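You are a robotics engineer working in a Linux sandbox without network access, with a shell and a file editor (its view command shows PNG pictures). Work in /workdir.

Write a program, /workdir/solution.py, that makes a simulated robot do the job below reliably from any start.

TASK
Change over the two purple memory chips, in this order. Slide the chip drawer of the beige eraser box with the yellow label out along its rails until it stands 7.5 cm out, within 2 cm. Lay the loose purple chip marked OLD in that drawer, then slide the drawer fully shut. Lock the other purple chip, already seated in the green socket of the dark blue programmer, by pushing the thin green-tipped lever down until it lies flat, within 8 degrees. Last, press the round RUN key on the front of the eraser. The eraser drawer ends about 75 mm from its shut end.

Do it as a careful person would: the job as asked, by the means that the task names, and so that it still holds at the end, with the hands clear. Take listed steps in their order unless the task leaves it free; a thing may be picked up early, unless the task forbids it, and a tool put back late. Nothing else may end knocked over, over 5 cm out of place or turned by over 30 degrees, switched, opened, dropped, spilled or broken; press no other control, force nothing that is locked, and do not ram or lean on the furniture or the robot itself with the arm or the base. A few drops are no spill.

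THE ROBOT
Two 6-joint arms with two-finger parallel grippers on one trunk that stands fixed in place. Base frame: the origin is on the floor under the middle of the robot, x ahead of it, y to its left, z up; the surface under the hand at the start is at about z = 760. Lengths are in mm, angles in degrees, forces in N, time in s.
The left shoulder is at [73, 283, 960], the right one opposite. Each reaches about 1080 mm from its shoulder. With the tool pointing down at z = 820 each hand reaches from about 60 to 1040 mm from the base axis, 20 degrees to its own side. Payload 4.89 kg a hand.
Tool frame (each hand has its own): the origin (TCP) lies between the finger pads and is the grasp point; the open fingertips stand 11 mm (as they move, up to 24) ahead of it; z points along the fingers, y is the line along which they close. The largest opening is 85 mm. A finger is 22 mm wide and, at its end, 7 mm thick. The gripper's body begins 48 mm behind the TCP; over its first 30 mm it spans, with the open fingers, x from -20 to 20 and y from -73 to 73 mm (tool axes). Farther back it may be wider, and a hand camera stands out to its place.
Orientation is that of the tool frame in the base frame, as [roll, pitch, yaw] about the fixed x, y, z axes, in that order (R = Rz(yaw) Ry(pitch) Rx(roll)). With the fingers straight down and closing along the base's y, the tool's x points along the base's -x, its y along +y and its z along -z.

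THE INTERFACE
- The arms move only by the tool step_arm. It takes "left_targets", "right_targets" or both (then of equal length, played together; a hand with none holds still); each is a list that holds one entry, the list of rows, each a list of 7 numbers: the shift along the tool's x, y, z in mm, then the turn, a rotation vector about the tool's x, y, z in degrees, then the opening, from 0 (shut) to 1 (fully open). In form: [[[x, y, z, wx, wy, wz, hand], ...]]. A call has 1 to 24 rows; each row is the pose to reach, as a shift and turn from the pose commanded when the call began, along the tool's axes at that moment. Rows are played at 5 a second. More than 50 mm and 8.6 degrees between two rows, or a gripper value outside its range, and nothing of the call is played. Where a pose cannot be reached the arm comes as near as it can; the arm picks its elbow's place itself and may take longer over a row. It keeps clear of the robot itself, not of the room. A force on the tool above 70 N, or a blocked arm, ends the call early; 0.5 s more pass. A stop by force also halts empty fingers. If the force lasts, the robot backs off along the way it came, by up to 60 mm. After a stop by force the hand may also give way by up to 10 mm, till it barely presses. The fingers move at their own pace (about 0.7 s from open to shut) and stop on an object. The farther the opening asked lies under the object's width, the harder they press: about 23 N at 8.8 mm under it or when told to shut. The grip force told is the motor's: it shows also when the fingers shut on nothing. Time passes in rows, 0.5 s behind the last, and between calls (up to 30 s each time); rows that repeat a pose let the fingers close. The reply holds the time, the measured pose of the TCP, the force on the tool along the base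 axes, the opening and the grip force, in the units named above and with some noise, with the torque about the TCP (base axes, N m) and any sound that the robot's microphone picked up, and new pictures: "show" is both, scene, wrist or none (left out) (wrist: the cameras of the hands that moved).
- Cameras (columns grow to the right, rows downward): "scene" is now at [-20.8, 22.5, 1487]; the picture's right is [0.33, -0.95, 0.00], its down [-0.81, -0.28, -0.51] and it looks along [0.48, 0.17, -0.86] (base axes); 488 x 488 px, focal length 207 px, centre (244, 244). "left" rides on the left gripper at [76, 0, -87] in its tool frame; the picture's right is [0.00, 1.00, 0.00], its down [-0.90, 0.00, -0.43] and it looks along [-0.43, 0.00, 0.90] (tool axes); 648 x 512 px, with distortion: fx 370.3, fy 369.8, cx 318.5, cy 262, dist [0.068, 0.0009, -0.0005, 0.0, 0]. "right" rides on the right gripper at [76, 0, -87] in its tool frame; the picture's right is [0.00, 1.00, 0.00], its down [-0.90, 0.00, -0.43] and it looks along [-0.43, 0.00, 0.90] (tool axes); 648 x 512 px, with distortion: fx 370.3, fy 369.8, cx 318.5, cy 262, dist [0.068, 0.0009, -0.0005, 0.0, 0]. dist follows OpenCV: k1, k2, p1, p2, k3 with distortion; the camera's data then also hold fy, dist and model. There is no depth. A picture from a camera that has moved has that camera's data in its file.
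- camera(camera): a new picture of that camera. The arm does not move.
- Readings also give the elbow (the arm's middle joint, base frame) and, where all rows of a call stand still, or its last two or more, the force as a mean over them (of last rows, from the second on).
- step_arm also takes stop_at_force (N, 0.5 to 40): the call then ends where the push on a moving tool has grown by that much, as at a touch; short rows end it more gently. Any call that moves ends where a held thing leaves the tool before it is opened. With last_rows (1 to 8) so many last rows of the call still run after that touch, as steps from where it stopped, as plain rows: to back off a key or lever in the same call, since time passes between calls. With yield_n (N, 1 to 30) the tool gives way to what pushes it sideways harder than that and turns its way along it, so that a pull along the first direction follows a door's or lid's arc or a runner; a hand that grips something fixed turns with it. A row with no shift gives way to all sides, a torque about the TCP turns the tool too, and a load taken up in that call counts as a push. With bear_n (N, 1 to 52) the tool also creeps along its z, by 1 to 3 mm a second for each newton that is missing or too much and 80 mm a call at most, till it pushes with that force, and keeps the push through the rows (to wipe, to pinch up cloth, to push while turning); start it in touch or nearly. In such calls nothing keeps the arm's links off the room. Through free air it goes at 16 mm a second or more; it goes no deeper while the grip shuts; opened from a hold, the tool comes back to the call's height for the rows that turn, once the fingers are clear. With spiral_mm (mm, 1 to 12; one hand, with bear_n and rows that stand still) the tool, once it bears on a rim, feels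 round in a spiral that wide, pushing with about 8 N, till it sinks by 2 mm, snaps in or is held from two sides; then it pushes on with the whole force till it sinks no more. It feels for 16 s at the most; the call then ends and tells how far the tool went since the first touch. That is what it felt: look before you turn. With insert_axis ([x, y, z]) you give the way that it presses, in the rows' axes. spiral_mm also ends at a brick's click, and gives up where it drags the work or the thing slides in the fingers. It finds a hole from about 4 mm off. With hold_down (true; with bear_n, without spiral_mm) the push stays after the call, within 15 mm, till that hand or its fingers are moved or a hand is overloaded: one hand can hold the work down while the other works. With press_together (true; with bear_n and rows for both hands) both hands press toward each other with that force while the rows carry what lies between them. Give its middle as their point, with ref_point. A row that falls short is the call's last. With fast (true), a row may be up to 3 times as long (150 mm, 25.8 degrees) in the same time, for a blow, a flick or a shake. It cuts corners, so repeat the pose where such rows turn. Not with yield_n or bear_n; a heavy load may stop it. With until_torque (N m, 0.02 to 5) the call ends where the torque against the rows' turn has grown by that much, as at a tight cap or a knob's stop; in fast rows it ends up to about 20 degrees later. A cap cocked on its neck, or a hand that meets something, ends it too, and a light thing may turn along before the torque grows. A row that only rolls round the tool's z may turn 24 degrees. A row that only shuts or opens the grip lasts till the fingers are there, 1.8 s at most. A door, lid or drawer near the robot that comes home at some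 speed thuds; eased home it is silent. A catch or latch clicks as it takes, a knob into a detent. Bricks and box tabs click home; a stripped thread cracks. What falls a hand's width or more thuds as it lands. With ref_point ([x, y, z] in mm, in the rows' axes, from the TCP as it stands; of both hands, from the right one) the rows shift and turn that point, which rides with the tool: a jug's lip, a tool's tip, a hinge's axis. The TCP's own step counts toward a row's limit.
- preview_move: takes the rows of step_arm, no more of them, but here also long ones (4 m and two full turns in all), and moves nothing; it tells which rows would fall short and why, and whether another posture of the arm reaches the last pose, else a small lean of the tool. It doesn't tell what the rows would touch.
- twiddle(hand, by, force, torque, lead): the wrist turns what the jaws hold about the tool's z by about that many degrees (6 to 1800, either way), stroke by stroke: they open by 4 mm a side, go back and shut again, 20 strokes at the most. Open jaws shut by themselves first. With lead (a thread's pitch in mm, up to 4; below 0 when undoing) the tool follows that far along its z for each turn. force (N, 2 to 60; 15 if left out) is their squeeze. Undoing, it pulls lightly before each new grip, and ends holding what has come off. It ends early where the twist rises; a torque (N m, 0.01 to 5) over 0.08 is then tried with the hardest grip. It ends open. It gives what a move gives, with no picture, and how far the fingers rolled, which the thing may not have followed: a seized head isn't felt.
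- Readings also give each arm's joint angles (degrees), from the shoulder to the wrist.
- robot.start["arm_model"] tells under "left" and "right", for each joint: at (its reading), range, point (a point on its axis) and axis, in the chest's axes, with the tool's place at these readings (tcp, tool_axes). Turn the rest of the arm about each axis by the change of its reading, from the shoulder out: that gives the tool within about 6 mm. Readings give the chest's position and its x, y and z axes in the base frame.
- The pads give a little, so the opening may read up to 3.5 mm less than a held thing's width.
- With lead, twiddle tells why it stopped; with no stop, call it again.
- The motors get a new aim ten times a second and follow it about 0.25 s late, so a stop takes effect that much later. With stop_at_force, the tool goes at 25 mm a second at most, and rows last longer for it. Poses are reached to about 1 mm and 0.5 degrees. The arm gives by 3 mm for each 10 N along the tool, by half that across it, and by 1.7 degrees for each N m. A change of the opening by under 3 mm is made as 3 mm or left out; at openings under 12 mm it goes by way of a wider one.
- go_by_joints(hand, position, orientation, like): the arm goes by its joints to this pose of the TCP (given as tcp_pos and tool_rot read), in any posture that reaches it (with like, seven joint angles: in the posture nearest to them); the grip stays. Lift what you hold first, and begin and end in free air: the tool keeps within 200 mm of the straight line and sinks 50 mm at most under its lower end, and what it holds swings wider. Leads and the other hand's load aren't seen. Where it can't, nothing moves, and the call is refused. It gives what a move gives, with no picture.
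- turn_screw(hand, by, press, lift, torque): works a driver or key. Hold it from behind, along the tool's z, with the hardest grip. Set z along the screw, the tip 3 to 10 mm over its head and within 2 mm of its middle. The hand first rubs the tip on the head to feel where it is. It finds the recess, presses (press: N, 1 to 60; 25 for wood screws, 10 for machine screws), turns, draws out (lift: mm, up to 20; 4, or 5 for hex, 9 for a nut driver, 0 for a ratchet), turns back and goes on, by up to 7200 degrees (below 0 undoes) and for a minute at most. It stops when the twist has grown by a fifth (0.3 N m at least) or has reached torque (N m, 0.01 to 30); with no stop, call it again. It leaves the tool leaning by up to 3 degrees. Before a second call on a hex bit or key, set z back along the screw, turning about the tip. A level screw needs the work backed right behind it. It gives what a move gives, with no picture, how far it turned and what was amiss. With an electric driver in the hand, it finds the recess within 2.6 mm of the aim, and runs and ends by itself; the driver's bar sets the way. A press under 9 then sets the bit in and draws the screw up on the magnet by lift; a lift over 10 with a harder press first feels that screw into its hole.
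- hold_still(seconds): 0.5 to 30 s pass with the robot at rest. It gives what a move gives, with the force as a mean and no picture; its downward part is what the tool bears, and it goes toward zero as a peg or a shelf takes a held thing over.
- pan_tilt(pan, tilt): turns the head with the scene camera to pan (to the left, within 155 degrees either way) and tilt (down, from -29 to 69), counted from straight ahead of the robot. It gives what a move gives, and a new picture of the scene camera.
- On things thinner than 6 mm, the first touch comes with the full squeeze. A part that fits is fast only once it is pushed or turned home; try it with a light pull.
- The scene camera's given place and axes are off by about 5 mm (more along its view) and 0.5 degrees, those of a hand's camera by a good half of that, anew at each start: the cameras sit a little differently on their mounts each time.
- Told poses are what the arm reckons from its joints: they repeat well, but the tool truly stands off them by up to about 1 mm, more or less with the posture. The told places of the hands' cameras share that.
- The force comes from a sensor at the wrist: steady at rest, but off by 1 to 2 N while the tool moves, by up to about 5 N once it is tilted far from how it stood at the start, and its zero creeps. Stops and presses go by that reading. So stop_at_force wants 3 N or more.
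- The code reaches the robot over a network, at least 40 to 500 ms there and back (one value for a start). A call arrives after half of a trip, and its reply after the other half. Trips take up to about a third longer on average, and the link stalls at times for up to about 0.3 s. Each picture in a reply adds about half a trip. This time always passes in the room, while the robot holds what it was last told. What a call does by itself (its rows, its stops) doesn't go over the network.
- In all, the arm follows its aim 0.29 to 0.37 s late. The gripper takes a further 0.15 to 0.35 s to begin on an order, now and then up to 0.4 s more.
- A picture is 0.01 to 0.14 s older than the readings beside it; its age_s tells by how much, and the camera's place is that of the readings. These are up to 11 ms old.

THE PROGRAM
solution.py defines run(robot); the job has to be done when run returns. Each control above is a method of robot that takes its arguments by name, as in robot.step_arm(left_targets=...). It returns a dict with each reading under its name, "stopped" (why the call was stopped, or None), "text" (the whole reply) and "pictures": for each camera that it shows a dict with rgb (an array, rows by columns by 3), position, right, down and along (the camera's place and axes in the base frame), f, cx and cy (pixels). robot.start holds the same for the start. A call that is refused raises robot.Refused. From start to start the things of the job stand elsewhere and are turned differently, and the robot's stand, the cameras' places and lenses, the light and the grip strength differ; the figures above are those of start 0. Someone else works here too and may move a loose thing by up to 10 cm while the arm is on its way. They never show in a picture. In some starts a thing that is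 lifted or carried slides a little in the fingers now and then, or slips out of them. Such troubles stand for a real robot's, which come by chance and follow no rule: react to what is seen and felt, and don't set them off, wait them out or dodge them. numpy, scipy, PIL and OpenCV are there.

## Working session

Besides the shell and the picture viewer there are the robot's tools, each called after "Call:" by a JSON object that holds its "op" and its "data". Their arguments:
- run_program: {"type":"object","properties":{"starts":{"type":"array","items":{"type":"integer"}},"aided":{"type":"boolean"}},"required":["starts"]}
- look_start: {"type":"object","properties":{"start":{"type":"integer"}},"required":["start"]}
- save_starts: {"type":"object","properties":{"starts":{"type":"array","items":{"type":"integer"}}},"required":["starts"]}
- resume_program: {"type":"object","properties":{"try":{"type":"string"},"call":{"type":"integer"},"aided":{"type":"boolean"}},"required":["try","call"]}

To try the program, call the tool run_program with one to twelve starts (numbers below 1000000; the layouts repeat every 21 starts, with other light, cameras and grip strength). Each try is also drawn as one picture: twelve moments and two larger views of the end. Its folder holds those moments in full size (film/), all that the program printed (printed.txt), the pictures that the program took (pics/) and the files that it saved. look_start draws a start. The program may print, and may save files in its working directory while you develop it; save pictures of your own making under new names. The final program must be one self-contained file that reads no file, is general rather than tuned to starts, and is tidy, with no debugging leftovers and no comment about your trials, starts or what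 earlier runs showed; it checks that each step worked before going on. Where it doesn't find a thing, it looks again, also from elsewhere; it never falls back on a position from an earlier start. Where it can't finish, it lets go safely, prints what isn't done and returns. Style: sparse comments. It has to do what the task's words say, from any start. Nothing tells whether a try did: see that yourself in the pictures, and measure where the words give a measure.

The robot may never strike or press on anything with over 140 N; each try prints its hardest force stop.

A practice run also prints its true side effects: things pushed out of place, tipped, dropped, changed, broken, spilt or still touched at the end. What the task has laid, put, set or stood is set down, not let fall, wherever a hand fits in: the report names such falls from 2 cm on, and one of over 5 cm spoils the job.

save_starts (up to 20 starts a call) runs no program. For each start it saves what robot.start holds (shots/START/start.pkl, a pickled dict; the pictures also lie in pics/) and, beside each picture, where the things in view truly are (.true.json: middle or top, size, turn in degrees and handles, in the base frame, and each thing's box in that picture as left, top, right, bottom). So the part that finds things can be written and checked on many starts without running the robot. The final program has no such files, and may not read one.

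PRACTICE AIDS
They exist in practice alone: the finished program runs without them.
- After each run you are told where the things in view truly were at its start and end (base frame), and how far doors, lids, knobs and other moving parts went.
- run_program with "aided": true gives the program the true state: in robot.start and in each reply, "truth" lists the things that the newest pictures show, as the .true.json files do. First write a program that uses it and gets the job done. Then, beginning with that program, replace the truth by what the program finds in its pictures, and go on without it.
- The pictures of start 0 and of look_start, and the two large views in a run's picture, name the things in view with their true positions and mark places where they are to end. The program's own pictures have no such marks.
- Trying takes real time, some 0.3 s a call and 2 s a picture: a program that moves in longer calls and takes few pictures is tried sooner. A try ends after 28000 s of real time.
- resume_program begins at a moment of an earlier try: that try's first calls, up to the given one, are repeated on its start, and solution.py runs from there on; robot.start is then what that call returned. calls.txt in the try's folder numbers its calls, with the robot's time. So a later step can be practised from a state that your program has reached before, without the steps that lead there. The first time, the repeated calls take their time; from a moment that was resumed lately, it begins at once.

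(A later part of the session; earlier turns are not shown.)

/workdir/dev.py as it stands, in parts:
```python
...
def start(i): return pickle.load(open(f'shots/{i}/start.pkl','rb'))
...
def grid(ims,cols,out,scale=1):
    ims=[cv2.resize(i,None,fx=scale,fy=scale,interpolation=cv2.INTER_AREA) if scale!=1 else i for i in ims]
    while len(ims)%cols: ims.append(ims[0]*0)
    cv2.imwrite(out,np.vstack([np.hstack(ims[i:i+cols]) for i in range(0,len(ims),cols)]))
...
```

Call:
{"op": "run_program", "data": {"starts": [85,89,91,92,95,96,97,98,102,103,104]}}

```text
start 85: the program ran to its end; ended at 160 s after 54 calls; force stops 0; side effects: none; picture: runs/009_start85/film.png
truly, at the start (base frame, mm): eraser drawer middle [935.0, 80.0, 773.0], slid to 30.0 (shut 0.0, open 85.0); used memory chip middle [500.0, -148.0, 763.0], turned 125.0 degrees; eraser tray top [920.0, 80.0, 769.0], turned -90.0 degrees; socket lever middle [705.0, 28.0, 809.0], turned to 50.0 degrees (shut 0.0, open 88.0); eraser start key middle [909.0, 38.0, 824.0], slid to -0.0 (shut 0.0, open 2.0); desk lamp switch middle [619.0, 168.0, 795.0], slid to -0.0 (shut 0.0, open 2.0); lamp arm middle [703.0, 129.0, 1172.0], turned to 50.0 degrees (shut 0.0, open 50.0); write key middle [723.0, -38.0, 789.0], slid to -0.0 (shut 0.0, open 2.0); static memory chip middle [747.0, -210.0, 768.0], turned -94.0 degrees; chip tray middle [748.0, -190.0, 766.0], turned -90.0 degrees; timer chip middle [748.0, -248.0, 768.0], turned -85.0 degrees; blank check key middle [755.0, -38.0, 789.0], slid to -0.0 (shut 0.0, open 2.0); blank memory chip middle [745.0, 12.0, 799.0], turned -90.0 degrees; enter key middle [827.0, -171.0, 790.0], slid to -0.0 (shut 0.0, open 2.0); memory test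 key middle [827.0, -217.0, 790.0], slid to -0.0 (shut 0.0, open 2.0); steel tweezers middle [768.0, -314.0, 764.0], turned -6.0 degrees
truly, at the end (base frame, mm): eraser drawer middle [966.0, 80.0, 773.0], slid to 0.0 (shut 0.0, open 85.0); eraser tray top [951.0, 80.0, 769.0], turned -90.0 degrees; socket lever middle [699.0, 28.0, 795.0], turned to 88.0 degrees (shut 0.0, open 88.0); eraser start key middle [909.0, 39.0, 824.0], slid to -0.0 (shut 0.0, open 2.0); blank memory chip middle [745.0, 12.0, 799.0], turned -90.0 degrees; write key middle [723.0, -38.0, 789.0], slid to -0.0 (shut 0.0, open 2.0); blank check key middle [755.0, -38.0, 789.0], slid to -0.0 (shut 0.0, open 2.0); chip programmer middle [745.0, -10.0, 779.0], turned -90.0 degrees; desk lamp switch middle [619.0, 168.0, 795.0], slid to -0.0 (shut 0.0, open 2.0); terminal power key middle [827.0, -125.0, 790.0], slid to -0.0 (shut 0.0, open 2.0); programmer cable middle [848.0, -52.0, 766.0]; chip tray middle [748.0, -190.0, 766.0], turned -90.0 degrees; lamp arm middle [703.0, 129.0, 1172.0], turned to 50.0 degrees (shut 0.0, open 50.0); enter key middle [827.0, -171.0, 790.0], slid to -0.0 (shut 0.0, open 2.0); static memory chip middle [747.0, -210.0, 768.0], turned -94.0 degrees; memory test key middle [827.0, -217.0, 790.0], slid to -0.0 (shut 0.0, open 2.0)
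truly, parts that move: eraser drawer slides from 0 (shut) to 85 (open) mm: 30 at the start, -0 to 74.9 on the way, 0 at the end; socket lever turns from 0 (shut) to 88 (open) degrees: 50 at the start, 50 to 88 on the way, 88 at the end; eraser start key slides from 0 (shut) to 2 (open) mm: -0 at the start, -0 to 1.5 on the way, -0 at the end; desk lamp switch slides from 0 (shut) to 2 (open) mm: -0 at the start, -0 to -0 on the way, -0 at the end; lamp arm turns from 0 (shut) to 50 (open) degrees: 50 at the start, 50 to 50 on the way, 50 at the end; write key slides from 0 (shut) to 2 (open) mm: -0 at the start, -0 to -0 on the way, -0 at the end; blank check key slides from 0 (shut) to 2 (open) mm: -0 at the start, -0 to -0 on the way, -0 at the end; enter key slides from 0 (shut) to 2 (open) mm: -0 at the start, -0 to -0 on the way, -0 at the end
all steps done

start 89: the program ran to its end; ended at 161 s after 64 calls; force stops 0; side effects: none; picture: runs/009_start89/film.png
truly, at the start (base frame, mm): eraser drawer middle [935.0, -20.0, 773.0], slid to 30.0 (shut 0.0, open 85.0); used memory chip middle [606.0, -271.0, 763.0], turned 149.0 degrees; eraser tray top [920.0, -20.0, 769.0], turned -90.0 degrees; socket lever middle [705.0, -72.0, 809.0], turned to 50.0 degrees (shut 0.0, open 88.0); eraser start key middle [909.0, -62.0, 824.0], slid to -0.0 (shut 0.0, open 2.0); black wire reel middle [670.0, 352.0, 1046.0], turned -90.0 degrees; lamp arm middle [703.0, 29.0, 1172.0], turned to 50.0 degrees (shut 0.0, open 50.0); desk lamp switch middle [619.0, 68.0, 795.0], slid to -0.0 (shut 0.0, open 2.0); green wire reel middle [650.0, 428.0, 1046.0], turned -90.0 degrees; timer chip middle [748.0, -348.0, 768.0], turned -85.0 degrees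; steel tweezers middle [768.0, -414.0, 764.0], turned -6.0 degrees; static memory chip middle [747.0, -310.0, 768.0], turned -94.0 degrees; tweezer leg middle [760.0, -409.0, 763.0], turned to 0.0 degrees (shut 0.0, open 4.0); chip tray middle [748.0, -290.0, 766.0], turned -90.0 degrees; capture key middle [827.0, -363.0, 790.0], slid to -0.0 (shut 0.0, open 2.0); dock cable middle [762.0, -470.0, 764.0]
truly, at the end (base frame, mm): eraser drawer middle [966.0, -21.0, 773.0], slid to 0.0 (shut 0.0, open 85.0); eraser tray top [950.0, -21.0, 769.0], turned -90.0 degrees; socket lever middle [699.0, -72.0, 795.0], turned to 88.0 degrees (shut 0.0, open 88.0); eraser start key middle [910.0, -63.0, 824.0], slid to -0.0 (shut 0.0, open 2.0); blank memory chip middle [745.0, -88.0, 799.0], turned -90.0 degrees; write key middle [723.0, -138.0, 789.0], slid to -0.0 (shut 0.0, open 2.0); blank check key middle [755.0, -138.0, 789.0], slid to -0.0 (shut 0.0, open 2.0); chip programmer middle [745.0, -110.0, 779.0], turned -90.0 degrees; desk lamp switch middle [619.0, 68.0, 795.0], slid to -0.0 (shut 0.0, open 2.0); black wire reel middle [670.0, 352.0, 1046.0], turned -90.0 degrees; lamp arm middle [703.0, 29.0, 1172.0], turned to 50.0 degrees (shut 0.0, open 50.0); terminal power key middle [827.0, -225.0, 790.0], slid to -0.0 (shut 0.0, open 2.0); programmer cable middle [848.0, -152.0, 766.0]; chip tray middle [748.0, -290.0, 766.0], turned -90.0 degrees; enter key middle [827.0, -271.0, 790.0], slid to -0.0 (shut 0.0, open 2.0); static memory chip middle [747.0, -310.0, 768.0], turned -94.0 degrees
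truly, parts that move: eraser drawer slides from 0 (shut) to 85 (open) mm: 30 at the start, -0 to 74.4 on the way, 0 at the end; socket lever turns from 0 (shut) to 88 (open) degrees: 50 at the start, 50 to 88 on the way, 88 at the end; eraser start key slides from 0 (shut) to 2 (open) mm: -0 at the start, -0 to 1.5 on the way, -0 at the end; lamp arm turns from 0 (shut) to 50 (open) degrees: 50 at the start, 50 to 50 on the way, 50 at the end; desk lamp switch slides from 0 (shut) to 2 (open) mm: -0 at the start, -0 to -0 on the way, -0 at the end; tweezer leg turns from 0 (shut) to 4 (open) degrees: 0 at the start, 0 to 0 on the way, 0 at the end; capture key slides from 0 (shut) to 2 (open) mm: -0 at the start, -0 to -0 on the way, -0 at the end; write key slides from 0 (shut) to 2 (open) mm: -0 at the start, -0 to -0 on the way, -0 at the end
setback: the chip is not where it was seen
all steps done

start 91: the program ran to its end; ended at 151 s after 61 calls; force stops 0; side effects: none; picture: runs/009_start91/film.png
truly, at the start (base frame, mm): eraser drawer middle [885.0, 80.0, 773.0], slid to 30.0 (shut 0.0, open 85.0); used memory chip middle [552.0, -156.0, 763.0], turned -30.0 degrees; eraser tray top [870.0, 80.0, 769.0], turned -90.0 degrees; socket lever middle [655.0, 28.0, 809.0], turned to 50.0 degrees (shut 0.0, open 88.0); lamp arm middle [653.0, 129.0, 1172.0], turned to 50.0 degrees (shut 0.0, open 50.0); green wire reel middle [600.0, 528.0, 1046.0], turned -90.0 degrees; desk lamp switch middle [569.0, 168.0, 795.0], slid to -0.0 (shut 0.0, open 2.0); yellow wire reel middle [620.0, 604.0, 1046.0], turned -90.0 degrees; static memory chip middle [697.0, -210.0, 768.0], turned -94.0 degrees; timer chip middle [698.0, -248.0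, 768.0], turned -85.0 degrees; chip tray middle [698.0, -190.0, 766.0], turned -90.0 degrees; write key middle [673.0, -38.0, 789.0], slid to -0.0 (shut 0.0, open 2.0); steel tweezers middle [718.0, -314.0, 764.0], turned -6.0 degrees; tweezer leg middle [710.0, -309.0, 763.0], turned to 0.0 degrees (shut 0.0, open 4.0); blank check key middle [705.0, -38.0, 789.0], slid to -0.0 (shut 0.0, open 2.0); memory test key middle [777.0, -217.0, 790.0], slid to -0.0 (shut 0.0, open 2.0)
truly, at the end (base frame, mm): eraser drawer middle [915.0, 81.0, 773.0], slid to 0.0 (shut 0.0, open 85.0); eraser tray top [900.0, 81.0, 769.0], turned -91.0 degrees; socket lever middle [649.0, 28.0, 795.0], turned to 88.0 degrees (shut 0.0, open 88.0); eraser start key middle [859.0, 39.0, 824.0], slid to -0.0 (shut 0.0, open 2.0); blank memory chip middle [695.0, 12.0, 799.0], turned -90.0 degrees; write key middle [673.0, -38.0, 789.0], slid to -0.0 (shut 0.0, open 2.0); blank check key middle [705.0, -38.0, 789.0], slid to -0.0 (shut 0.0, open 2.0); chip programmer middle [695.0, -10.0, 779.0], turned -90.0 degrees; desk lamp switch middle [569.0, 168.0, 795.0], slid to -0.0 (shut 0.0, open 2.0); terminal power key middle [777.0, -125.0, 790.0], slid to -0.0 (shut 0.0, open 2.0); programmer cable middle [798.0, -52.0, 766.0]; lamp arm middle [653.0, 129.0, 1172.0], turned to 50.0 degrees (shut 0.0, open 50.0); chip tray middle [698.0, -190.0, 766.0], turned -90.0 degrees; green wire reel middle [600.0, 528.0, 1046.0], turned -90.0 degrees; enter key middle [777.0, -171.0, 790.0], slid to -0.0 (shut 0.0, open 2.0); static memory chip middle [697.0, -210.0, 768.0], turned -94.0 degrees
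truly, parts that move: eraser drawer slides from 0 (shut) to 85 (open) mm: 30 at the start, -0 to 75.6 on the way, 0 at the end; socket lever turns from 0 (shut) to 88 (open) degrees: 50 at the start, 50 to 88 on the way, 88 at the end; lamp arm turns from 0 (shut) to 50 (open) degrees: 50 at the start, 50 to 50 on the way, 50 at the end; desk lamp switch slides from 0 (shut) to 2 (open) mm: -0 at the start, -0 to -0 on the way, -0 at the end; write key slides from 0 (shut) to 2 (open) mm: -0 at the start, -0 to -0 on the way, -0 at the end; tweezer leg turns from 0 (shut) to 4 (open) degrees: 0 at the start, 0 to 0 on the way, 0 at the end; blank check key slides from 0 (shut) to 2 (open) mm: -0 at the start, -0 to -0 on the way, -0 at the end; memory test key slides from 0 (shut) to 2 (open) mm: -0 at the start, -0 to -0 on the way, -0 at the end
setback: the eraser's pilot lamp is still dark
all steps done

start 92: the program ran to its end; ended at 142 s after 54 calls; force stops 0; side effects: none; picture: runs/009_start92/film.png
truly, at the start (base frame, mm): eraser drawer middle [935.0, 30.0, 773.0], slid to 30.0 (shut 0.0, open 85.0); used memory chip middle [561.0, -189.0, 763.0], turned -140.0 degrees; eraser tray top [920.0, 30.0, 769.0], turned -90.0 degrees; socket lever middle [705.0, -22.0, 809.0], turned to 50.0 degrees (shut 0.0, open 88.0); eraser start key middle [909.0, -12.0, 824.0], slid to -0.0 (shut 0.0, open 2.0); lamp arm middle [703.0, 79.0, 1172.0], turned to 50.0 degrees (shut 0.0, open 50.0); black wire reel middle [670.0, 402.0, 1046.0], turned -90.0 degrees; green wire reel middle [650.0, 478.0, 1046.0], turned -90.0 degrees; desk lamp switch middle [619.0, 118.0, 795.0], slid to -0.0 (shut 0.0, open 2.0); write key middle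 [723.0, -88.0, 789.0], slid to -0.0 (shut 0.0, open 2.0); yellow wire reel middle [670.0, 554.0, 1046.0], turned -90.0 degrees; blank check key middle [755.0, -88.0, 789.0], slid to -0.0 (shut 0.0, open 2.0); blank memory chip middle [745.0, -38.0, 799.0], turned -90.0 degrees; static memory chip middle [747.0, -260.0, 768.0], turned -94.0 degrees; chip tray middle [748.0, -240.0, 766.0], turned -90.0 degrees; chip programmer middle [745.0, -60.0, 779.0], turned -90.0 degrees
truly, at the end (base frame, mm): eraser drawer middle [966.0, 30.0, 773.0], slid to 0.0 (shut 0.0, open 85.0); used memory chip middle [949.0, 31.0, 774.0], turned 91.0 degrees; eraser tray top [950.0, 30.0, 769.0], turned -90.0 degrees; socket lever middle [699.0, -22.0, 795.0], turned to 88.0 degrees (shut 0.0, open 88.0); eraser start key middle [909.0, -12.0, 824.0], slid to -0.0 (shut 0.0, open 2.0); blank memory chip middle [745.0, -38.0, 799.0], turned -90.0 degrees; write key middle [723.0, -88.0, 789.0], slid to -0.0 (shut 0.0, open 2.0); blank check key middle [755.0, -88.0, 789.0], slid to -0.0 (shut 0.0, open 2.0); chip programmer middle [745.0, -60.0, 779.0], turned -90.0 degrees; desk lamp switch middle [619.0, 118.0, 795.0], slid to -0.0 (shut 0.0, open 2.0); lamp arm middle [703.0, 79.0, 1172.0], turned to 50.0 degrees (shut 0.0, open 50.0); terminal power key middle [827.0, -175.0, 790.0], slid to -0.0 (shut 0.0, open 2.0); black wire reel middle [670.0, 402.0, 1046.0], turned -90.0 degrees; programmer cable middle [848.0, -102.0, 766.0]; chip tray middle [748.0, -240.0, 766.0], turned -90.0 degrees; enter key middle [827.0, -221.0, 790.0], slid to -0.0 (shut 0.0, open 2.0)
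truly, parts that move: eraser drawer slides from 0 (shut) to 85 (open) mm: 30 at the start, -0 to 73.6 on the way, 0 at the end; socket lever turns from 0 (shut) to 88 (open) degrees: 50 at the start, 50 to 88 on the way, 88 at the end; eraser start key slides from 0 (shut) to 2 (open) mm: -0 at the start, -0 to 1.5 on the way, -0 at the end; lamp arm turns from 0 (shut) to 50 (open) degrees: 50 at the start, 50 to 50 on the way, 50 at the end; desk lamp switch slides from 0 (shut) to 2 (open) mm: -0 at the start, -0 to -0 on the way, -0 at the end; write key slides from 0 (shut) to 2 (open) mm: -0 at the start, -0 to -0 on the way, -0 at the end; blank check key slides from 0 (shut) to 2 (open) mm: -0 at the start, -0 to -0 on the way, -0 at the end; terminal power key slides from 0 (shut) to 2 (open) mm: -0 at the start, -0 to -0 on the way, -0 at the end
all steps done

start 95: the program ran to its end; ended at 141 s after 53 calls; force stops 0; side effects: none; picture: runs/009_start95/film.png
truly, at the start (base frame, mm): eraser drawer middle [935.0, 80.0, 773.0], slid to 30.0 (shut 0.0, open 85.0); used memory chip middle [541.0, 62.0, 763.0], turned -23.0 degrees; eraser tray top [920.0, 80.0, 769.0], turned -90.0 degrees; socket lever middle [705.0, 28.0, 809.0], turned to 50.0 degrees (shut 0.0, open 88.0); eraser start key middle [909.0, 38.0, 824.0], slid to -0.0 (shut 0.0, open 2.0); green wire reel middle [650.0, 528.0, 1046.0], turned -90.0 degrees; lamp arm middle [703.0, 129.0, 1172.0], turned to 50.0 degrees (shut 0.0, open 50.0); write key middle [723.0, -38.0, 789.0], slid to -0.0 (shut 0.0, open 2.0); desk lamp switch middle [619.0, 168.0, 795.0], slid to -0.0 (shut 0.0, open 2.0); blank check key middle [755.0, -38.0, 789.0], slid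 to -0.0 (shut 0.0, open 2.0); blank memory chip middle [745.0, 12.0, 799.0], turned -90.0 degrees; static memory chip middle [747.0, -210.0, 768.0], turned -94.0 degrees; chip tray middle [748.0, -190.0, 766.0], turned -90.0 degrees; chip programmer middle [745.0, -10.0, 779.0], turned -90.0 degrees; timer chip middle [748.0, -248.0, 768.0], turned -85.0 degrees; terminal power key middle [827.0, -125.0, 790.0], slid to -0.0 (shut 0.0, open 2.0)
truly, at the end (base frame, mm): eraser drawer middle [966.0, 80.0, 773.0], slid to 0.0 (shut 0.0, open 85.0); used memory chip middle [950.0, 81.0, 774.0], turned -90.0 degrees; eraser tray top [951.0, 80.0, 769.0], turned -90.0 degrees; socket lever middle [699.0, 28.0, 795.0], turned to 88.0 degrees (shut 0.0, open 88.0); eraser start key middle [910.0, 39.0, 824.0], slid to -0.0 (shut 0.0, open 2.0); blank memory chip middle [745.0, 12.0, 799.0], turned -90.0 degrees; write key middle [723.0, -38.0, 789.0], slid to -0.0 (shut 0.0, open 2.0); blank check key middle [755.0, -38.0, 789.0], slid to -0.0 (shut 0.0, open 2.0); chip programmer middle [745.0, -10.0, 779.0], turned -90.0 degrees; desk lamp switch middle [619.0, 168.0, 795.0], slid to -0.0 (shut 0.0, open 2.0); terminal power key middle [827.0, -125.0, 790.0], slid to -0.0 (shut 0.0, open 2.0); programmer cable middle [848.0, -52.0, 766.0]; chip tray middle [748.0, -190.0, 766.0], turned -90.0 degrees; lamp arm middle [703.0, 129.0, 1172.0], turned to 50.0 degrees (shut 0.0, open 50.0); enter key middle [827.0, -171.0, 790.0], slid to -0.0 (shut 0.0, open 2.0); static memory chip middle [747.0, -210.0, 768.0], turned -94.0 degrees
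truly, parts that move: eraser drawer slides from 0 (shut) to 85 (open) mm: 30 at the start, -0 to 74.1 on the way, 0 at the end; socket lever turns from 0 (shut) to 88 (open) degrees: 50 at the start, 50 to 88 on the way, 88 at the end; eraser start key slides from 0 (shut) to 2 (open) mm: -0 at the start, -0 to 1.5 on the way, -0 at the end; lamp arm turns from 0 (shut) to 50 (open) degrees: 50 at the start, 50 to 50 on the way, 50 at the end; write key slides from 0 (shut) to 2 (open) mm: -0 at the start, -0 to -0 on the way, -0 at the end; desk lamp switch slides from 0 (shut) to 2 (open) mm: -0 at the start, -0 to -0 on the way, -0 at the end; blank check key slides from 0 (shut) to 2 (open) mm: -0 at the start, -0 to -0 on the way, -0 at the end; terminal power key slides from 0 (shut) to 2 (open) mm: -0 at the start, -0 to -0 on the way, -0 at the end
all steps done

start 96: the program ran to its end; ended at 198 s after 83 calls; force stops 0; side effects: none; picture: runs/009_start96/film.png
truly, at the start (base frame, mm): eraser drawer middle [885.0, -20.0, 773.0], slid to 30.0 (shut 0.0, open 85.0); used memory chip middle [590.0, -193.0, 763.0], turned -72.0 degrees; eraser tray top [870.0, -20.0, 769.0], turned -90.0 degrees; socket lever middle [655.0, -72.0, 809.0], turned to 50.0 degrees (shut 0.0, open 88.0); eraser start key middle [859.0, -62.0, 824.0], slid to -0.0 (shut 0.0, open 2.0); lamp arm middle [653.0, 29.0, 1172.0], turned to 50.0 degrees (shut 0.0, open 50.0); black wire reel middle [620.0, 352.0, 1046.0], turned -90.0 degrees; desk lamp switch middle [569.0, 68.0, 795.0], slid to -0.0 (shut 0.0, open 2.0); write key middle [673.0, -138.0, 789.0], slid to -0.0 (shut 0.0, open 2.0); static memory chip middle [697.0, -310.0, 768.0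], turned -94.0 degrees; chip tray middle [698.0, -290.0, 766.0], turned -90.0 degrees; timer chip middle [698.0, -348.0, 768.0], turned -85.0 degrees; blank check key middle [705.0, -138.0, 789.0], slid to -0.0 (shut 0.0, open 2.0); green wire reel middle [600.0, 428.0, 1046.0], turned -90.0 degrees; blank memory chip middle [695.0, -88.0, 799.0], turned -90.0 degrees; enter key middle [777.0, -271.0, 790.0], slid to -0.0 (shut 0.0, open 2.0)
truly, at the end (base frame, mm): eraser drawer middle [917.0, -19.0, 773.0], slid to 0.1 (shut 0.0, open 85.0); used memory chip middle [902.0, -17.0, 774.0], turned -90.0 degrees; eraser tray top [902.0, -19.0, 769.0], turned -90.0 degrees; socket lever middle [649.0, -72.0, 795.0], turned to 88.0 degrees (shut 0.0, open 88.0); eraser start key middle [860.0, -61.0, 824.0], slid to -0.0 (shut 0.0, open 2.0); blank memory chip middle [695.0, -88.0, 799.0], turned -90.0 degrees; write key middle [673.0, -138.0, 789.0], slid to -0.0 (shut 0.0, open 2.0); blank check key middle [705.0, -138.0, 789.0], slid to -0.0 (shut 0.0, open 2.0); chip programmer middle [695.0, -110.0, 779.0], turned -90.0 degrees; desk lamp switch middle [569.0, 68.0, 795.0], slid to -0.0 (shut 0.0, open 2.0); lamp arm middle [653.0, 29.0, 1172.0], turned to 50.0 degrees (shut 0.0, open 50.0); terminal power key middle [777.0, -225.0, 790.0], slid to -0.0 (shut 0.0, open 2.0); programmer cable middle [798.0, -152.0, 766.0]; chip tray middle [698.0, -290.0, 766.0], turned -90.0 degrees; enter key middle [777.0, -271.0, 790.0], slid to -0.0 (shut 0.0, open 2.0); static memory chip middle [697.0, -310.0, 768.0], turned -94.0 degrees
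truly, parts that move: eraser drawer slides from 0 (shut) to 85 (open) mm: 30 at the start, -0 to 74.3 on the way, 0.1 at the end; socket lever turns from 0 (shut) to 88 (open) degrees: 50 at the start, 50 to 88 on the way, 88 at the end; eraser start key slides from 0 (shut) to 2 (open) mm: -0 at the start, -0 to 1.5 on the way, -0 at the end; lamp arm turns from 0 (shut) to 50 (open) degrees: 50 at the start, 50 to 50 on the way, 50 at the end; desk lamp switch slides from 0 (shut) to 2 (open) mm: -0 at the start, -0 to -0 on the way, -0 at the end; write key slides from 0 (shut) to 2 (open) mm: -0 at the start, -0 to -0 on the way, -0 at the end; blank check key slides from 0 (shut) to 2 (open) mm: -0 at the start, -0 to -0 on the way, -0 at the end; enter key slides from 0 (shut) to 2 (open) mm: -0 at the start, -0 to -0 on the way, -0 at the end
setback: stopped in row 7 (right hand): the held thing left the tool; the commanded pose is now the measured one
setback: the chip is not in the drawer
setback: the eraser's pilot lamp is still dark
all steps done

start 97: the program ran to its end; ended at 136 s after 54 calls; force stops 0; side effects: none; picture: runs/009_start97/film.png
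truly, at the start (base frame, mm): eraser drawer middle [935.0, 30.0, 773.0], slid to 30.0 (shut 0.0, open 85.0); used memory chip middle [626.0, -66.0, 763.0], turned 70.0 degrees; eraser tray top [920.0, 30.0, 769.0], turned -90.0 degrees; socket lever middle [705.0, -22.0, 809.0], turned to 50.0 degrees (shut 0.0, open 88.0); eraser start key middle [909.0, -12.0, 824.0], slid to -0.0 (shut 0.0, open 2.0); black wire reel middle [670.0, 402.0, 1046.0], turned -90.0 degrees; lamp arm middle [703.0, 79.0, 1172.0], turned to 50.0 degrees (shut 0.0, open 50.0); desk lamp switch middle [619.0, 118.0, 795.0], slid to -0.0 (shut 0.0, open 2.0); green wire reel middle [650.0, 478.0, 1046.0], turned -90.0 degrees; write key middle [723.0, -88.0, 789.0], slid to -0.0 (shut 0.0, open 2.0); yellow wire reel middle [670.0, 554.0, 1046.0], turned -90.0 degrees; blank memory chip middle [745.0, -38.0, 799.0], turned -90.0 degrees; blank check key middle [755.0, -88.0, 789.0], slid to -0.0 (shut 0.0, open 2.0); chip programmer middle [745.0, -60.0, 779.0], turned -90.0 degrees; static memory chip middle [747.0, -260.0, 768.0], turned -94.0 degrees; chip tray middle [748.0, -240.0, 766.0], turned -90.0 degrees
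truly, at the end (base frame, mm): eraser drawer middle [965.0, 29.0, 773.0], slid to 0.0 (shut 0.0, open 85.0); used memory chip middle [951.0, 28.0, 774.0], turned 92.0 degrees; eraser tray top [950.0, 29.0, 769.0], turned -90.0 degrees; socket lever middle [699.0, -22.0, 795.0], turned to 88.0 degrees (shut 0.0, open 88.0); eraser start key middle [910.0, -14.0, 824.0], slid to -0.0 (shut 0.0, open 2.0); blank memory chip middle [745.0, -38.0, 799.0], turned -90.0 degrees; write key middle [723.0, -88.0, 789.0], slid to -0.0 (shut 0.0, open 2.0); blank check key middle [755.0, -88.0, 789.0], slid to -0.0 (shut 0.0, open 2.0); chip programmer middle [745.0, -60.0, 779.0], turned -90.0 degrees; desk lamp switch middle [619.0, 118.0, 795.0], slid to -0.0 (shut 0.0, open 2.0); black wire reel middle [670.0, 402.0, 1046.0], turned -90.0 degrees; terminal power key middle [827.0, -175.0, 790.0], slid to -0.0 (shut 0.0, open 2.0); programmer cable middle [848.0, -102.0, 766.0]; chip tray middle [748.0, -240.0, 766.0], turned -90.0 degrees; lamp arm middle [703.0, 79.0, 1172.0], turned to 50.0 degrees (shut 0.0, open 50.0); enter key middle [827.0, -221.0, 790.0], slid to -0.0 (shut 0.0, open 2.0)
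truly, parts that move: eraser drawer slides from 0 (shut) to 85 (open) mm: 30 at the start, -0 to 74.8 on the way, 0 at the end; socket lever turns from 0 (shut) to 88 (open) degrees: 50 at the start, 50 to 88 on the way, 88 at the end; eraser start key slides from 0 (shut) to 2 (open) mm: -0 at the start, -0 to 1.5 on the way, -0 at the end; lamp arm turns from 0 (shut) to 50 (open) degrees: 50 at the start, 50 to 50 on the way, 50 at the end; desk lamp switch slides from 0 (shut) to 2 (open) mm: -0 at the start, -0 to -0 on the way, -0 at the end; write key slides from 0 (shut) to 2 (open) mm: -0 at the start, -0 to -0 on the way, -0 at the end; blank check key slides from 0 (shut) to 2 (open) mm: -0 at the start, -0 to -0 on the way, -0 at the end; terminal power key slides from 0 (shut) to 2 (open) mm: -0 at the start, -0 to -0 on the way, -0 at the end
all steps done

start 98: the program ran to its end; ended at 128 s after 54 calls; force stops 0; side effects: none; picture: runs/009_start98/film.png
truly, at the start (base frame, mm): eraser drawer middle [885.0, 80.0, 773.0], slid to 30.0 (shut 0.0, open 85.0); used memory chip middle [493.0, -188.0, 763.0], turned -67.0 degrees; eraser tray top [870.0, 80.0, 769.0], turned -90.0 degrees; socket lever middle [655.0, 28.0, 809.0], turned to 50.0 degrees (shut 0.0, open 88.0); lamp arm middle [653.0, 129.0, 1172.0], turned to 50.0 degrees (shut 0.0, open 50.0); green wire reel middle [600.0, 528.0, 1046.0], turned -90.0 degrees; desk lamp switch middle [569.0, 168.0, 795.0], slid to -0.0 (shut 0.0, open 2.0); static memory chip middle [697.0, -210.0, 768.0], turned -94.0 degrees; timer chip middle [698.0, -248.0, 768.0], turned -85.0 degrees; chip tray middle [698.0, -190.0, 766.0], turned -90.0 degrees; write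 key middle [673.0, -38.0, 789.0], slid to -0.0 (shut 0.0, open 2.0); steel tweezers middle [718.0, -314.0, 764.0], turned -6.0 degrees; tweezer leg middle [710.0, -309.0, 763.0], turned to 0.0 degrees (shut 0.0, open 4.0); blank check key middle [705.0, -38.0, 789.0], slid to -0.0 (shut 0.0, open 2.0); memory test key middle [777.0, -217.0, 790.0], slid to -0.0 (shut 0.0, open 2.0); enter key middle [777.0, -171.0, 790.0], slid to -0.0 (shut 0.0, open 2.0)
truly, at the end (base frame, mm): eraser drawer middle [915.0, 80.0, 773.0], slid to 0.0 (shut 0.0, open 85.0); eraser tray top [900.0, 80.0, 769.0], turned -90.0 degrees; socket lever middle [649.0, 28.0, 795.0], turned to 88.0 degrees (shut 0.0, open 88.0); eraser start key middle [859.0, 37.0, 824.0], slid to -0.0 (shut 0.0, open 2.0); blank memory chip middle [695.0, 12.0, 799.0], turned -90.0 degrees; write key middle [673.0, -38.0, 789.0], slid to -0.0 (shut 0.0, open 2.0); blank check key middle [705.0, -38.0, 789.0], slid to -0.0 (shut 0.0, open 2.0); chip programmer middle [695.0, -10.0, 779.0], turned -90.0 degrees; desk lamp switch middle [569.0, 168.0, 795.0], slid to -0.0 (shut 0.0, open 2.0); terminal power key middle [777.0, -125.0, 790.0], slid to -0.0 (shut 0.0, open 2.0); programmer cable middle [798.0, -52.0, 766.0]; lamp arm middle [653.0, 129.0, 1172.0], turned to 50.0 degrees (shut 0.0, open 50.0); chip tray middle [698.0, -190.0, 766.0], turned -90.0 degrees; green wire reel middle [600.0, 528.0, 1046.0], turned -90.0 degrees; enter key middle [777.0, -171.0, 790.0], slid to -0.0 (shut 0.0, open 2.0); static memory chip middle [697.0, -210.0, 768.0], turned -94.0 degrees
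truly, parts that move: eraser drawer slides from 0 (shut) to 85 (open) mm: 30 at the start, -0 to 75.6 on the way, 0 at the end; socket lever turns from 0 (shut) to 88 (open) degrees: 50 at the start, 50 to 88 on the way, 88 at the end; lamp arm turns from 0 (shut) to 50 (open) degrees: 50 at the start, 50 to 50 on the way, 50 at the end; desk lamp switch slides from 0 (shut) to 2 (open) mm: -0 at the start, -0 to -0 on the way, -0 at the end; write key slides from 0 (shut) to 2 (open) mm: -0 at the start, -0 to -0 on the way, -0 at the end; tweezer leg turns from 0 (shut) to 4 (open) degrees: 0 at the start, 0 to 0 on the way, 0 at the end; blank check key slides from 0 (shut) to 2 (open) mm: -0 at the start, -0 to -0 on the way, -0 at the end; memory test key slides from 0 (shut) to 2 (open) mm: -0 at the start, -0 to -0 on the way, -0 at the end
all steps done

start 102: the program ran to its end; ended at 149 s after 54 calls; force stops 0; side effects: none; picture: runs/009_start102/film.png
truly, at the start (base frame, mm): eraser drawer middle [885.0, 80.0, 773.0], slid to 30.0 (shut 0.0, open 85.0); used memory chip middle [564.0, -19.0, 763.0], turned -3.0 degrees; eraser tray top [870.0, 80.0, 769.0], turned -90.0 degrees; socket lever middle [655.0, 28.0, 809.0], turned to 50.0 degrees (shut 0.0, open 88.0); lamp arm middle [653.0, 129.0, 1172.0], turned to 50.0 degrees (shut 0.0, open 50.0); green wire reel middle [600.0, 528.0, 1046.0], turned -90.0 degrees; desk lamp switch middle [569.0, 168.0, 795.0], slid to -0.0 (shut 0.0, open 2.0); static memory chip middle [697.0, -210.0, 768.0], turned -94.0 degrees; write key middle [673.0, -38.0, 789.0], slid to -0.0 (shut 0.0, open 2.0); chip tray middle [698.0, -190.0, 766.0], turned -90.0 degrees; enter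 key middle [777.0, -171.0, 790.0], slid to -0.0 (shut 0.0, open 2.0); timer chip middle [698.0, -248.0, 768.0], turned -85.0 degrees; blank check key middle [705.0, -38.0, 789.0], slid to -0.0 (shut 0.0, open 2.0); serial terminal middle [844.0, -194.0, 835.0], turned -90.0 degrees; terminal power key middle [777.0, -125.0, 790.0], slid to -0.0 (shut 0.0, open 2.0); memory test key middle [777.0, -217.0, 790.0], slid to -0.0 (shut 0.0, open 2.0)
truly, at the end (base frame, mm): eraser drawer middle [915.0, 81.0, 773.0], slid to 0.0 (shut 0.0, open 85.0); used memory chip middle [900.0, 79.0, 774.0], turned -91.0 degrees; eraser tray top [900.0, 81.0, 769.0], turned -91.0 degrees; socket lever middle [649.0, 28.0, 795.0], turned to 88.0 degrees (shut 0.0, open 88.0); eraser start key middle [859.0, 39.0, 824.0], slid to -0.0 (shut 0.0, open 2.0); blank memory chip middle [695.0, 12.0, 799.0], turned -90.0 degrees; write key middle [673.0, -38.0, 789.0], slid to -0.0 (shut 0.0, open 2.0); blank check key middle [705.0, -38.0, 789.0], slid to -0.0 (shut 0.0, open 2.0); chip programmer middle [695.0, -10.0, 779.0], turned -90.0 degrees; desk lamp switch middle [569.0, 168.0, 795.0], slid to -0.0 (shut 0.0, open 2.0); terminal power key middle [777.0, -125.0, 790.0], slid to -0.0 (shut 0.0, open 2.0); programmer cable middle [798.0, -52.0, 766.0]; lamp arm middle [653.0, 129.0, 1172.0], turned to 50.0 degrees (shut 0.0, open 50.0); green wire reel middle [600.0, 528.0, 1046.0], turned -90.0 degrees; chip tray middle [698.0, -190.0, 766.0], turned -90.0 degrees; enter key middle [777.0, -171.0, 790.0], slid to -0.0 (shut 0.0, open 2.0)
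truly, parts that move: eraser drawer slides from 0 (shut) to 85 (open) mm: 30 at the start, -0 to 74.3 on the way, 0 at the end; socket lever turns from 0 (shut) to 88 (open) degrees: 50 at the start, 50 to 88 on the way, 88 at the end; lamp arm turns from 0 (shut) to 50 (open) degrees: 50 at the start, 50 to 50 on the way, 50 at the end; desk lamp switch slides from 0 (shut) to 2 (open) mm: -0 at the start, -0 to -0 on the way, -0 at the end; write key slides from 0 (shut) to 2 (open) mm: -0 at the start, -0 to -0 on the way, -0 at the end; enter key slides from 0 (shut) to 2 (open) mm: -0 at the start, -0 to -0 on the way, -0 at the end; blank check key slides from 0 (shut) to 2 (open) mm: -0 at the start, -0 to -0 on the way, -0 at the end; terminal power key slides from 0 (shut) to 2 (open) mm: -0 at the start, -0 to -0 on the way, -0 at the end
all steps done

start 103: the program ran to its end; ended at 159 s after 63 calls; force stops 0; side effects: none; picture: runs/009_start103/film.png
truly, at the start (base frame, mm): eraser drawer middle [885.0, 80.0, 773.0], slid to 30.0 (shut 0.0, open 85.0); used memory chip middle [501.0, 130.0, 763.0], turned 102.0 degrees; eraser tray top [870.0, 80.0, 769.0], turned -90.0 degrees; socket lever middle [655.0, 28.0, 809.0], turned to 50.0 degrees (shut 0.0, open 88.0); eraser start key middle [859.0, 38.0, 824.0], slid to -0.0 (shut 0.0, open 2.0); lamp arm middle [653.0, 129.0, 1172.0], turned to 50.0 degrees (shut 0.0, open 50.0); desk lamp switch middle [569.0, 168.0, 795.0], slid to -0.0 (shut 0.0, open 2.0); static memory chip middle [697.0, -210.0, 768.0], turned -94.0 degrees; timer chip middle [698.0, -248.0, 768.0], turned -85.0 degrees; green wire reel middle [600.0, 528.0, 1046.0], turned -90.0 degrees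; chip tray middle [698.0, -190.0, 766.0], turned -90.0 degrees; steel tweezers middle [718.0, -314.0, 764.0], turned -6.0 degrees; tweezer leg middle [710.0, -309.0, 763.0], turned to 0.0 degrees (shut 0.0, open 4.0); write key middle [673.0, -38.0, 789.0], slid to -0.0 (shut 0.0, open 2.0); memory test key middle [777.0, -217.0, 790.0], slid to -0.0 (shut 0.0, open 2.0); capture key middle [777.0, -263.0, 790.0], slid to -0.0 (shut 0.0, open 2.0)
truly, at the end (base frame, mm): eraser drawer middle [916.0, 80.0, 773.0], slid to 0.0 (shut 0.0, open 85.0); used memory chip middle [900.0, 80.0, 774.0], turned 90.0 degrees; eraser tray top [900.0, 80.0, 769.0], turned -90.0 degrees; socket lever middle [649.0, 28.0, 795.0], turned to 88.0 degrees (shut 0.0, open 88.0); eraser start key middle [859.0, 39.0, 824.0], slid to -0.0 (shut 0.0, open 2.0); blank memory chip middle [695.0, 12.0, 799.0], turned -90.0 degrees; write key middle [673.0, -38.0, 789.0], slid to -0.0 (shut 0.0, open 2.0); blank check key middle [705.0, -38.0, 789.0], slid to -0.0 (shut 0.0, open 2.0); chip programmer middle [695.0, -10.0, 779.0], turned -90.0 degrees; lamp arm middle [653.0, 129.0, 1172.0], turned to 50.0 degrees (shut 0.0, open 50.0); desk lamp switch middle [569.0, 168.0, 795.0], slid to -0.0 (shut 0.0, open 2.0); terminal power key middle [777.0, -125.0, 790.0], slid to -0.0 (shut 0.0, open 2.0); programmer cable middle [798.0, -52.0, 766.0]; chip tray middle [698.0, -190.0, 766.0], turned -90.0 degrees; enter key middle [777.0, -171.0, 790.0], slid to -0.0 (shut 0.0, open 2.0); static memory chip middle [697.0, -210.0, 768.0], turned -94.0 degrees
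truly, parts that move: eraser drawer slides from 0 (shut) to 85 (open) mm: 30 at the start, -0 to 75.4 on the way, 0 at the end; socket lever turns from 0 (shut) to 88 (open) degrees: 50 at the start, 50 to 88 on the way, 88 at the end; eraser start key slides from 0 (shut) to 2 (open) mm: -0 at the start, -0 to 1.5 on the way, -0 at the end; lamp arm turns from 0 (shut) to 50 (open) degrees: 50 at the start, 50 to 50 on the way, 50 at the end; desk lamp switch slides from 0 (shut) to 2 (open) mm: -0 at the start, -0 to -0 on the way, -0 at the end; tweezer leg turns from 0 (shut) to 4 (open) degrees: 0 at the start, 0 to 0 on the way, 0 at the end; write key slides from 0 (shut) to 2 (open) mm: -0 at the start, -0 to -0 on the way, -0 at the end; memory test key slides from 0 (shut) to 2 (open) mm: -0 at the start, -0 to -0 on the way, -0 at the end
setback: the chip is not where it was seen
all steps done

start 104: the program ran to its end; ended at 140 s after 54 calls; force stops 0; side effects: none; picture: runs/009_start104/film.png
truly, at the start (base frame, mm): eraser drawer middle [835.0, 130.0, 773.0], slid to 30.0 (shut 0.0, open 85.0); used memory chip middle [579.0, -87.0, 763.0], turned 103.0 degrees; eraser tray top [820.0, 130.0, 769.0], turned -90.0 degrees; socket lever middle [605.0, 78.0, 809.0], turned to 50.0 degrees (shut 0.0, open 88.0); lamp arm middle [603.0, 179.0, 1172.0], turned to 50.0 degrees (shut 0.0, open 50.0); desk lamp switch middle [519.0, 218.0, 795.0], slid to -0.0 (shut 0.0, open 2.0); serial terminal middle [794.0, -144.0, 835.0], turned -90.0 degrees; enter key middle [727.0, -121.0, 790.0], slid to -0.0 (shut 0.0, open 2.0); terminal power key middle [727.0, -75.0, 790.0], slid to -0.0 (shut 0.0, open 2.0); static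 memory chip middle [647.0, -160.0, 768.0], turned -94.0 degrees; memory test key middle [727.0, -167.0, 790.0], slid to -0.0 (shut 0.0, open 2.0); write key middle [623.0, 12.0, 789.0], slid to -0.0 (shut 0.0, open 2.0); chip tray middle [648.0, -140.0, 766.0], turned -90.0 degrees; blank check key middle [655.0, 12.0, 789.0], slid to -0.0 (shut 0.0, open 2.0); green wire reel middle [550.0, 578.0, 1046.0], turned -90.0 degrees; timer chip middle [648.0, -198.0, 768.0], turned -85.0 degrees
truly, at the end (base frame, mm): eraser drawer middle [866.0, 131.0, 773.0], slid to 0.0 (shut 0.0, open 85.0); eraser tray top [851.0, 132.0, 769.0], turned -91.0 degrees; socket lever middle [599.0, 78.0, 795.0], turned to 88.0 degrees (shut 0.0, open 88.0); eraser start key middle [809.0, 90.0, 824.0], slid to -0.0 (shut 0.0, open 2.0); blank memory chip middle [645.0, 62.0, 799.0], turned -90.0 degrees; write key middle [623.0, 12.0, 789.0], slid to -0.0 (shut 0.0, open 2.0); blank check key middle [655.0, 12.0, 789.0], slid to -0.0 (shut 0.0, open 2.0); chip programmer middle [645.0, 40.0, 779.0], turned -90.0 degrees; desk lamp switch middle [519.0, 218.0, 795.0], slid to -0.0 (shut 0.0, open 2.0); lamp arm middle [603.0, 179.0, 1172.0], turned to 50.0 degrees (shut 0.0, open 50.0); terminal power key middle [727.0, -75.0, 790.0], slid to -0.0 (shut 0.0, open 2.0); programmer cable middle [748.0, -2.0, 766.0]; chip tray middle [648.0, -140.0, 766.0], turned -90.0 degrees; enter key middle [727.0, -121.0, 790.0], slid to -0.0 (shut 0.0, open 2.0); static memory chip middle [647.0, -160.0, 768.0], turned -94.0 degrees; green wire reel middle [550.0, 578.0, 1046.0], turned -90.0 degrees
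truly, parts that move: eraser drawer slides from 0 (shut) to 85 (open) mm: 30 at the start, -0 to 74.3 on the way, 0 at the end; socket lever turns from 0 (shut) to 88 (open) degrees: 50 at the start, 50 to 88 on the way, 88 at the end; lamp arm turns from 0 (shut) to 50 (open) degrees: 50 at the start, 50 to 50 on the way, 50 at the end; desk lamp switch slides from 0 (shut) to 2 (open) mm: -0 at the start, -0 to -0 on the way, -0 at the end; enter key slides from 0 (shut) to 2 (open) mm: -0 at the start, -0 to -0 on the way, -0 at the end; terminal power key slides from 0 (shut) to 2 (open) mm: -0 at the start, -0 to -0 on the way, -0 at the end; memory test key slides from 0 (shut) to 2 (open) mm: -0 at the start, -0 to -0 on the way, -0 at the end; write key slides from 0 (shut) to 2 (open) mm: -0 at the start, -0 to -0 on the way, -0 at the end
all steps done
```

```bash
cd /workdir; tail -18 runs/009_start91/calls.txt | cut -c1-330; echo; tail -18 runs/009_start96/calls.txt | cut -c1-330; echo; tail -8 runs/009_start95/calls.txt | cut -c1-330; ls runs/009_start91/pics | grep right.png | tail -12
```

```text
44 111.9 s step_arm
45 115.4 s step_arm
46 116.7 s step_arm
47 118.6 s step_arm
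48 121.1 s step_arm
49 123.2 s step_arm
50 126.0 s step_arm
51 129.1 s step_arm
52 130.6 s step_arm
53 132.5 s step_arm
54 134.6 s step_arm
55 137.1 s step_arm
56 139.8 s step_arm
57 142.5 s step_arm
58 145.4 s step_arm
59 147.0 s step_arm
60 148.9 s step_arm
61 151.0 s step_arm

66 158.9 s step_arm
67 162.4 s step_arm
68 163.8 s step_arm
69 165.7 s step_arm
70 168.3 s step_arm
71 170.4 s step_arm
72 173.2 s step_arm
73 176.1 s step_arm
74 177.7 s step_arm
75 179.6 s step_arm
76 181.7 s step_arm
77 184.2 s step_arm
78 186.4 s step_arm
79 189.1 s step_arm
80 191.9 s step_arm
81 193.4 s step_arm
82 195.4 s step_arm
83 197.5 s step_arm

46 123.6 s step_arm
47 126.3 s step_arm
48 128.5 s step_arm
49 131.4 s step_arm
50 134.5 s step_arm
51 136.1 s step_arm
52 138.2 s step_arm
53 140.5 s step_arm
023_right.png
024_right.png
042_right.png
044_right.png
055_right.png
056_right.png
058_right.png
066_right.png
067_right.png
074_right.png
076_right.png
082_right.png
```

```bash
cd /workdir; python - <<'EOF'
import cv2,glob
from dev import grid
ims=[]
for s in (91,96):
    for f in sorted(glob.glob(f'runs/009_start{s}/pics/*right.png'))[-4:]:
        im=cv2.imread(f)[::-1,::-1].copy(); cv2.putText(im,f'{s} '+f.split('/')[-1][:3],(5,35),0,1.2,(0,255,0),2); ims.append(im)
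grid(ims,4,'v/s.png',.6)
EOF
python marg.py 'runs/009_start91' 'runs/009_start96' 2>/dev/null
```

```text
start91 bright 85 pad 0.74 0.1 far 1.0 er 0.88 dr 0.81 [29.2, 75.1, 74.8, 74.9, -0.4, -0.2, -0.4, -0.6, -0.8] tray [-99, 25, 25] pr [1.0, 1.0, 0.99] [47.5, 89.5] lamp 0.4 2.9
start96 bright 92 pad 0.8 0.0 far 1.0 er 0.94 dr 0.86 [30.2, 74.3, 74.2, 74.3, 74.3, 74.2, 74.1, 0.6, 0.6, 0.4, 0.7, 0.8] tray [-99, -99, -99, -99, 25, 25] pr [1.0, 1.0, 1.0] [48.0, 91.0] lamp 0.4 2.5
```

View /workdir/v/s.png

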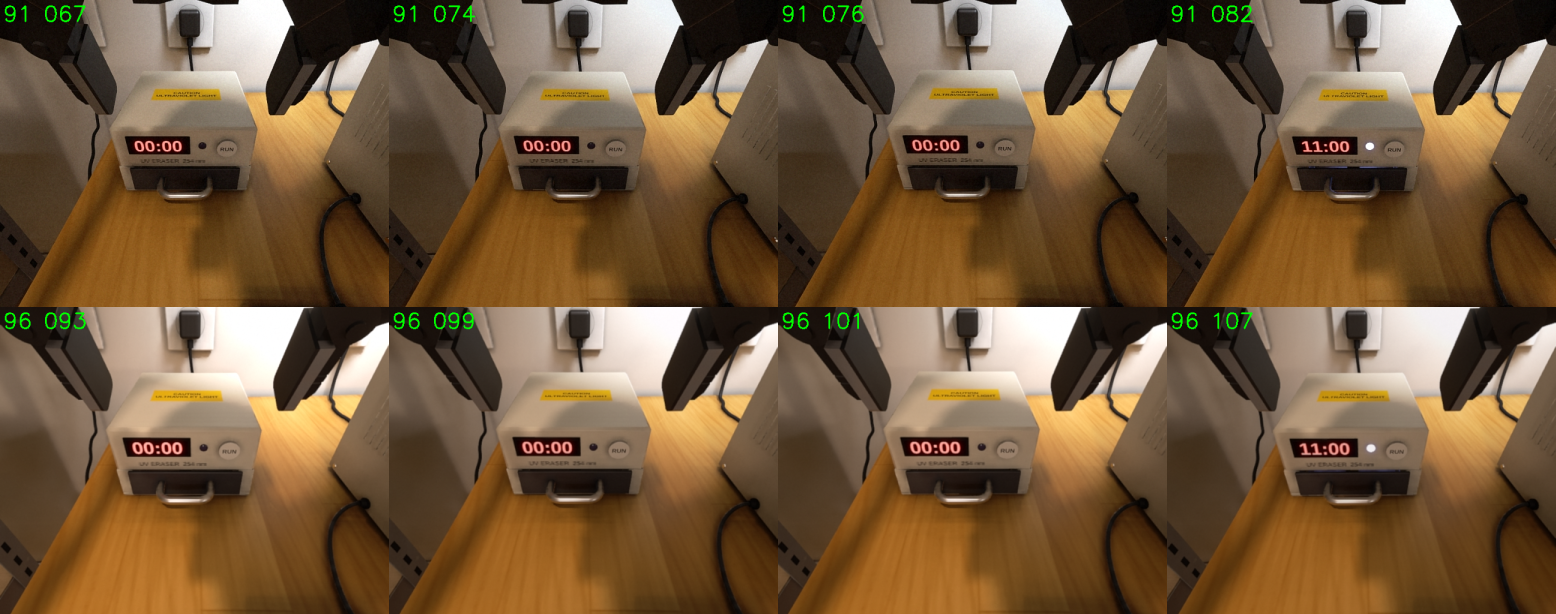

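```bash
cd /workdir; cp solution.py sol_v009.py; cat > solution.py <<'EOF'
def run(robot):
    print(robot.start['text'][:1500])
    print({k:v for k,v in robot.start.items() if k in ('heard','stopped')})
    r=robot.hold_still(seconds=1); print(r['text'][:900])
    robot.camera(camera='right')
EOF
```

```text
(no output)
```

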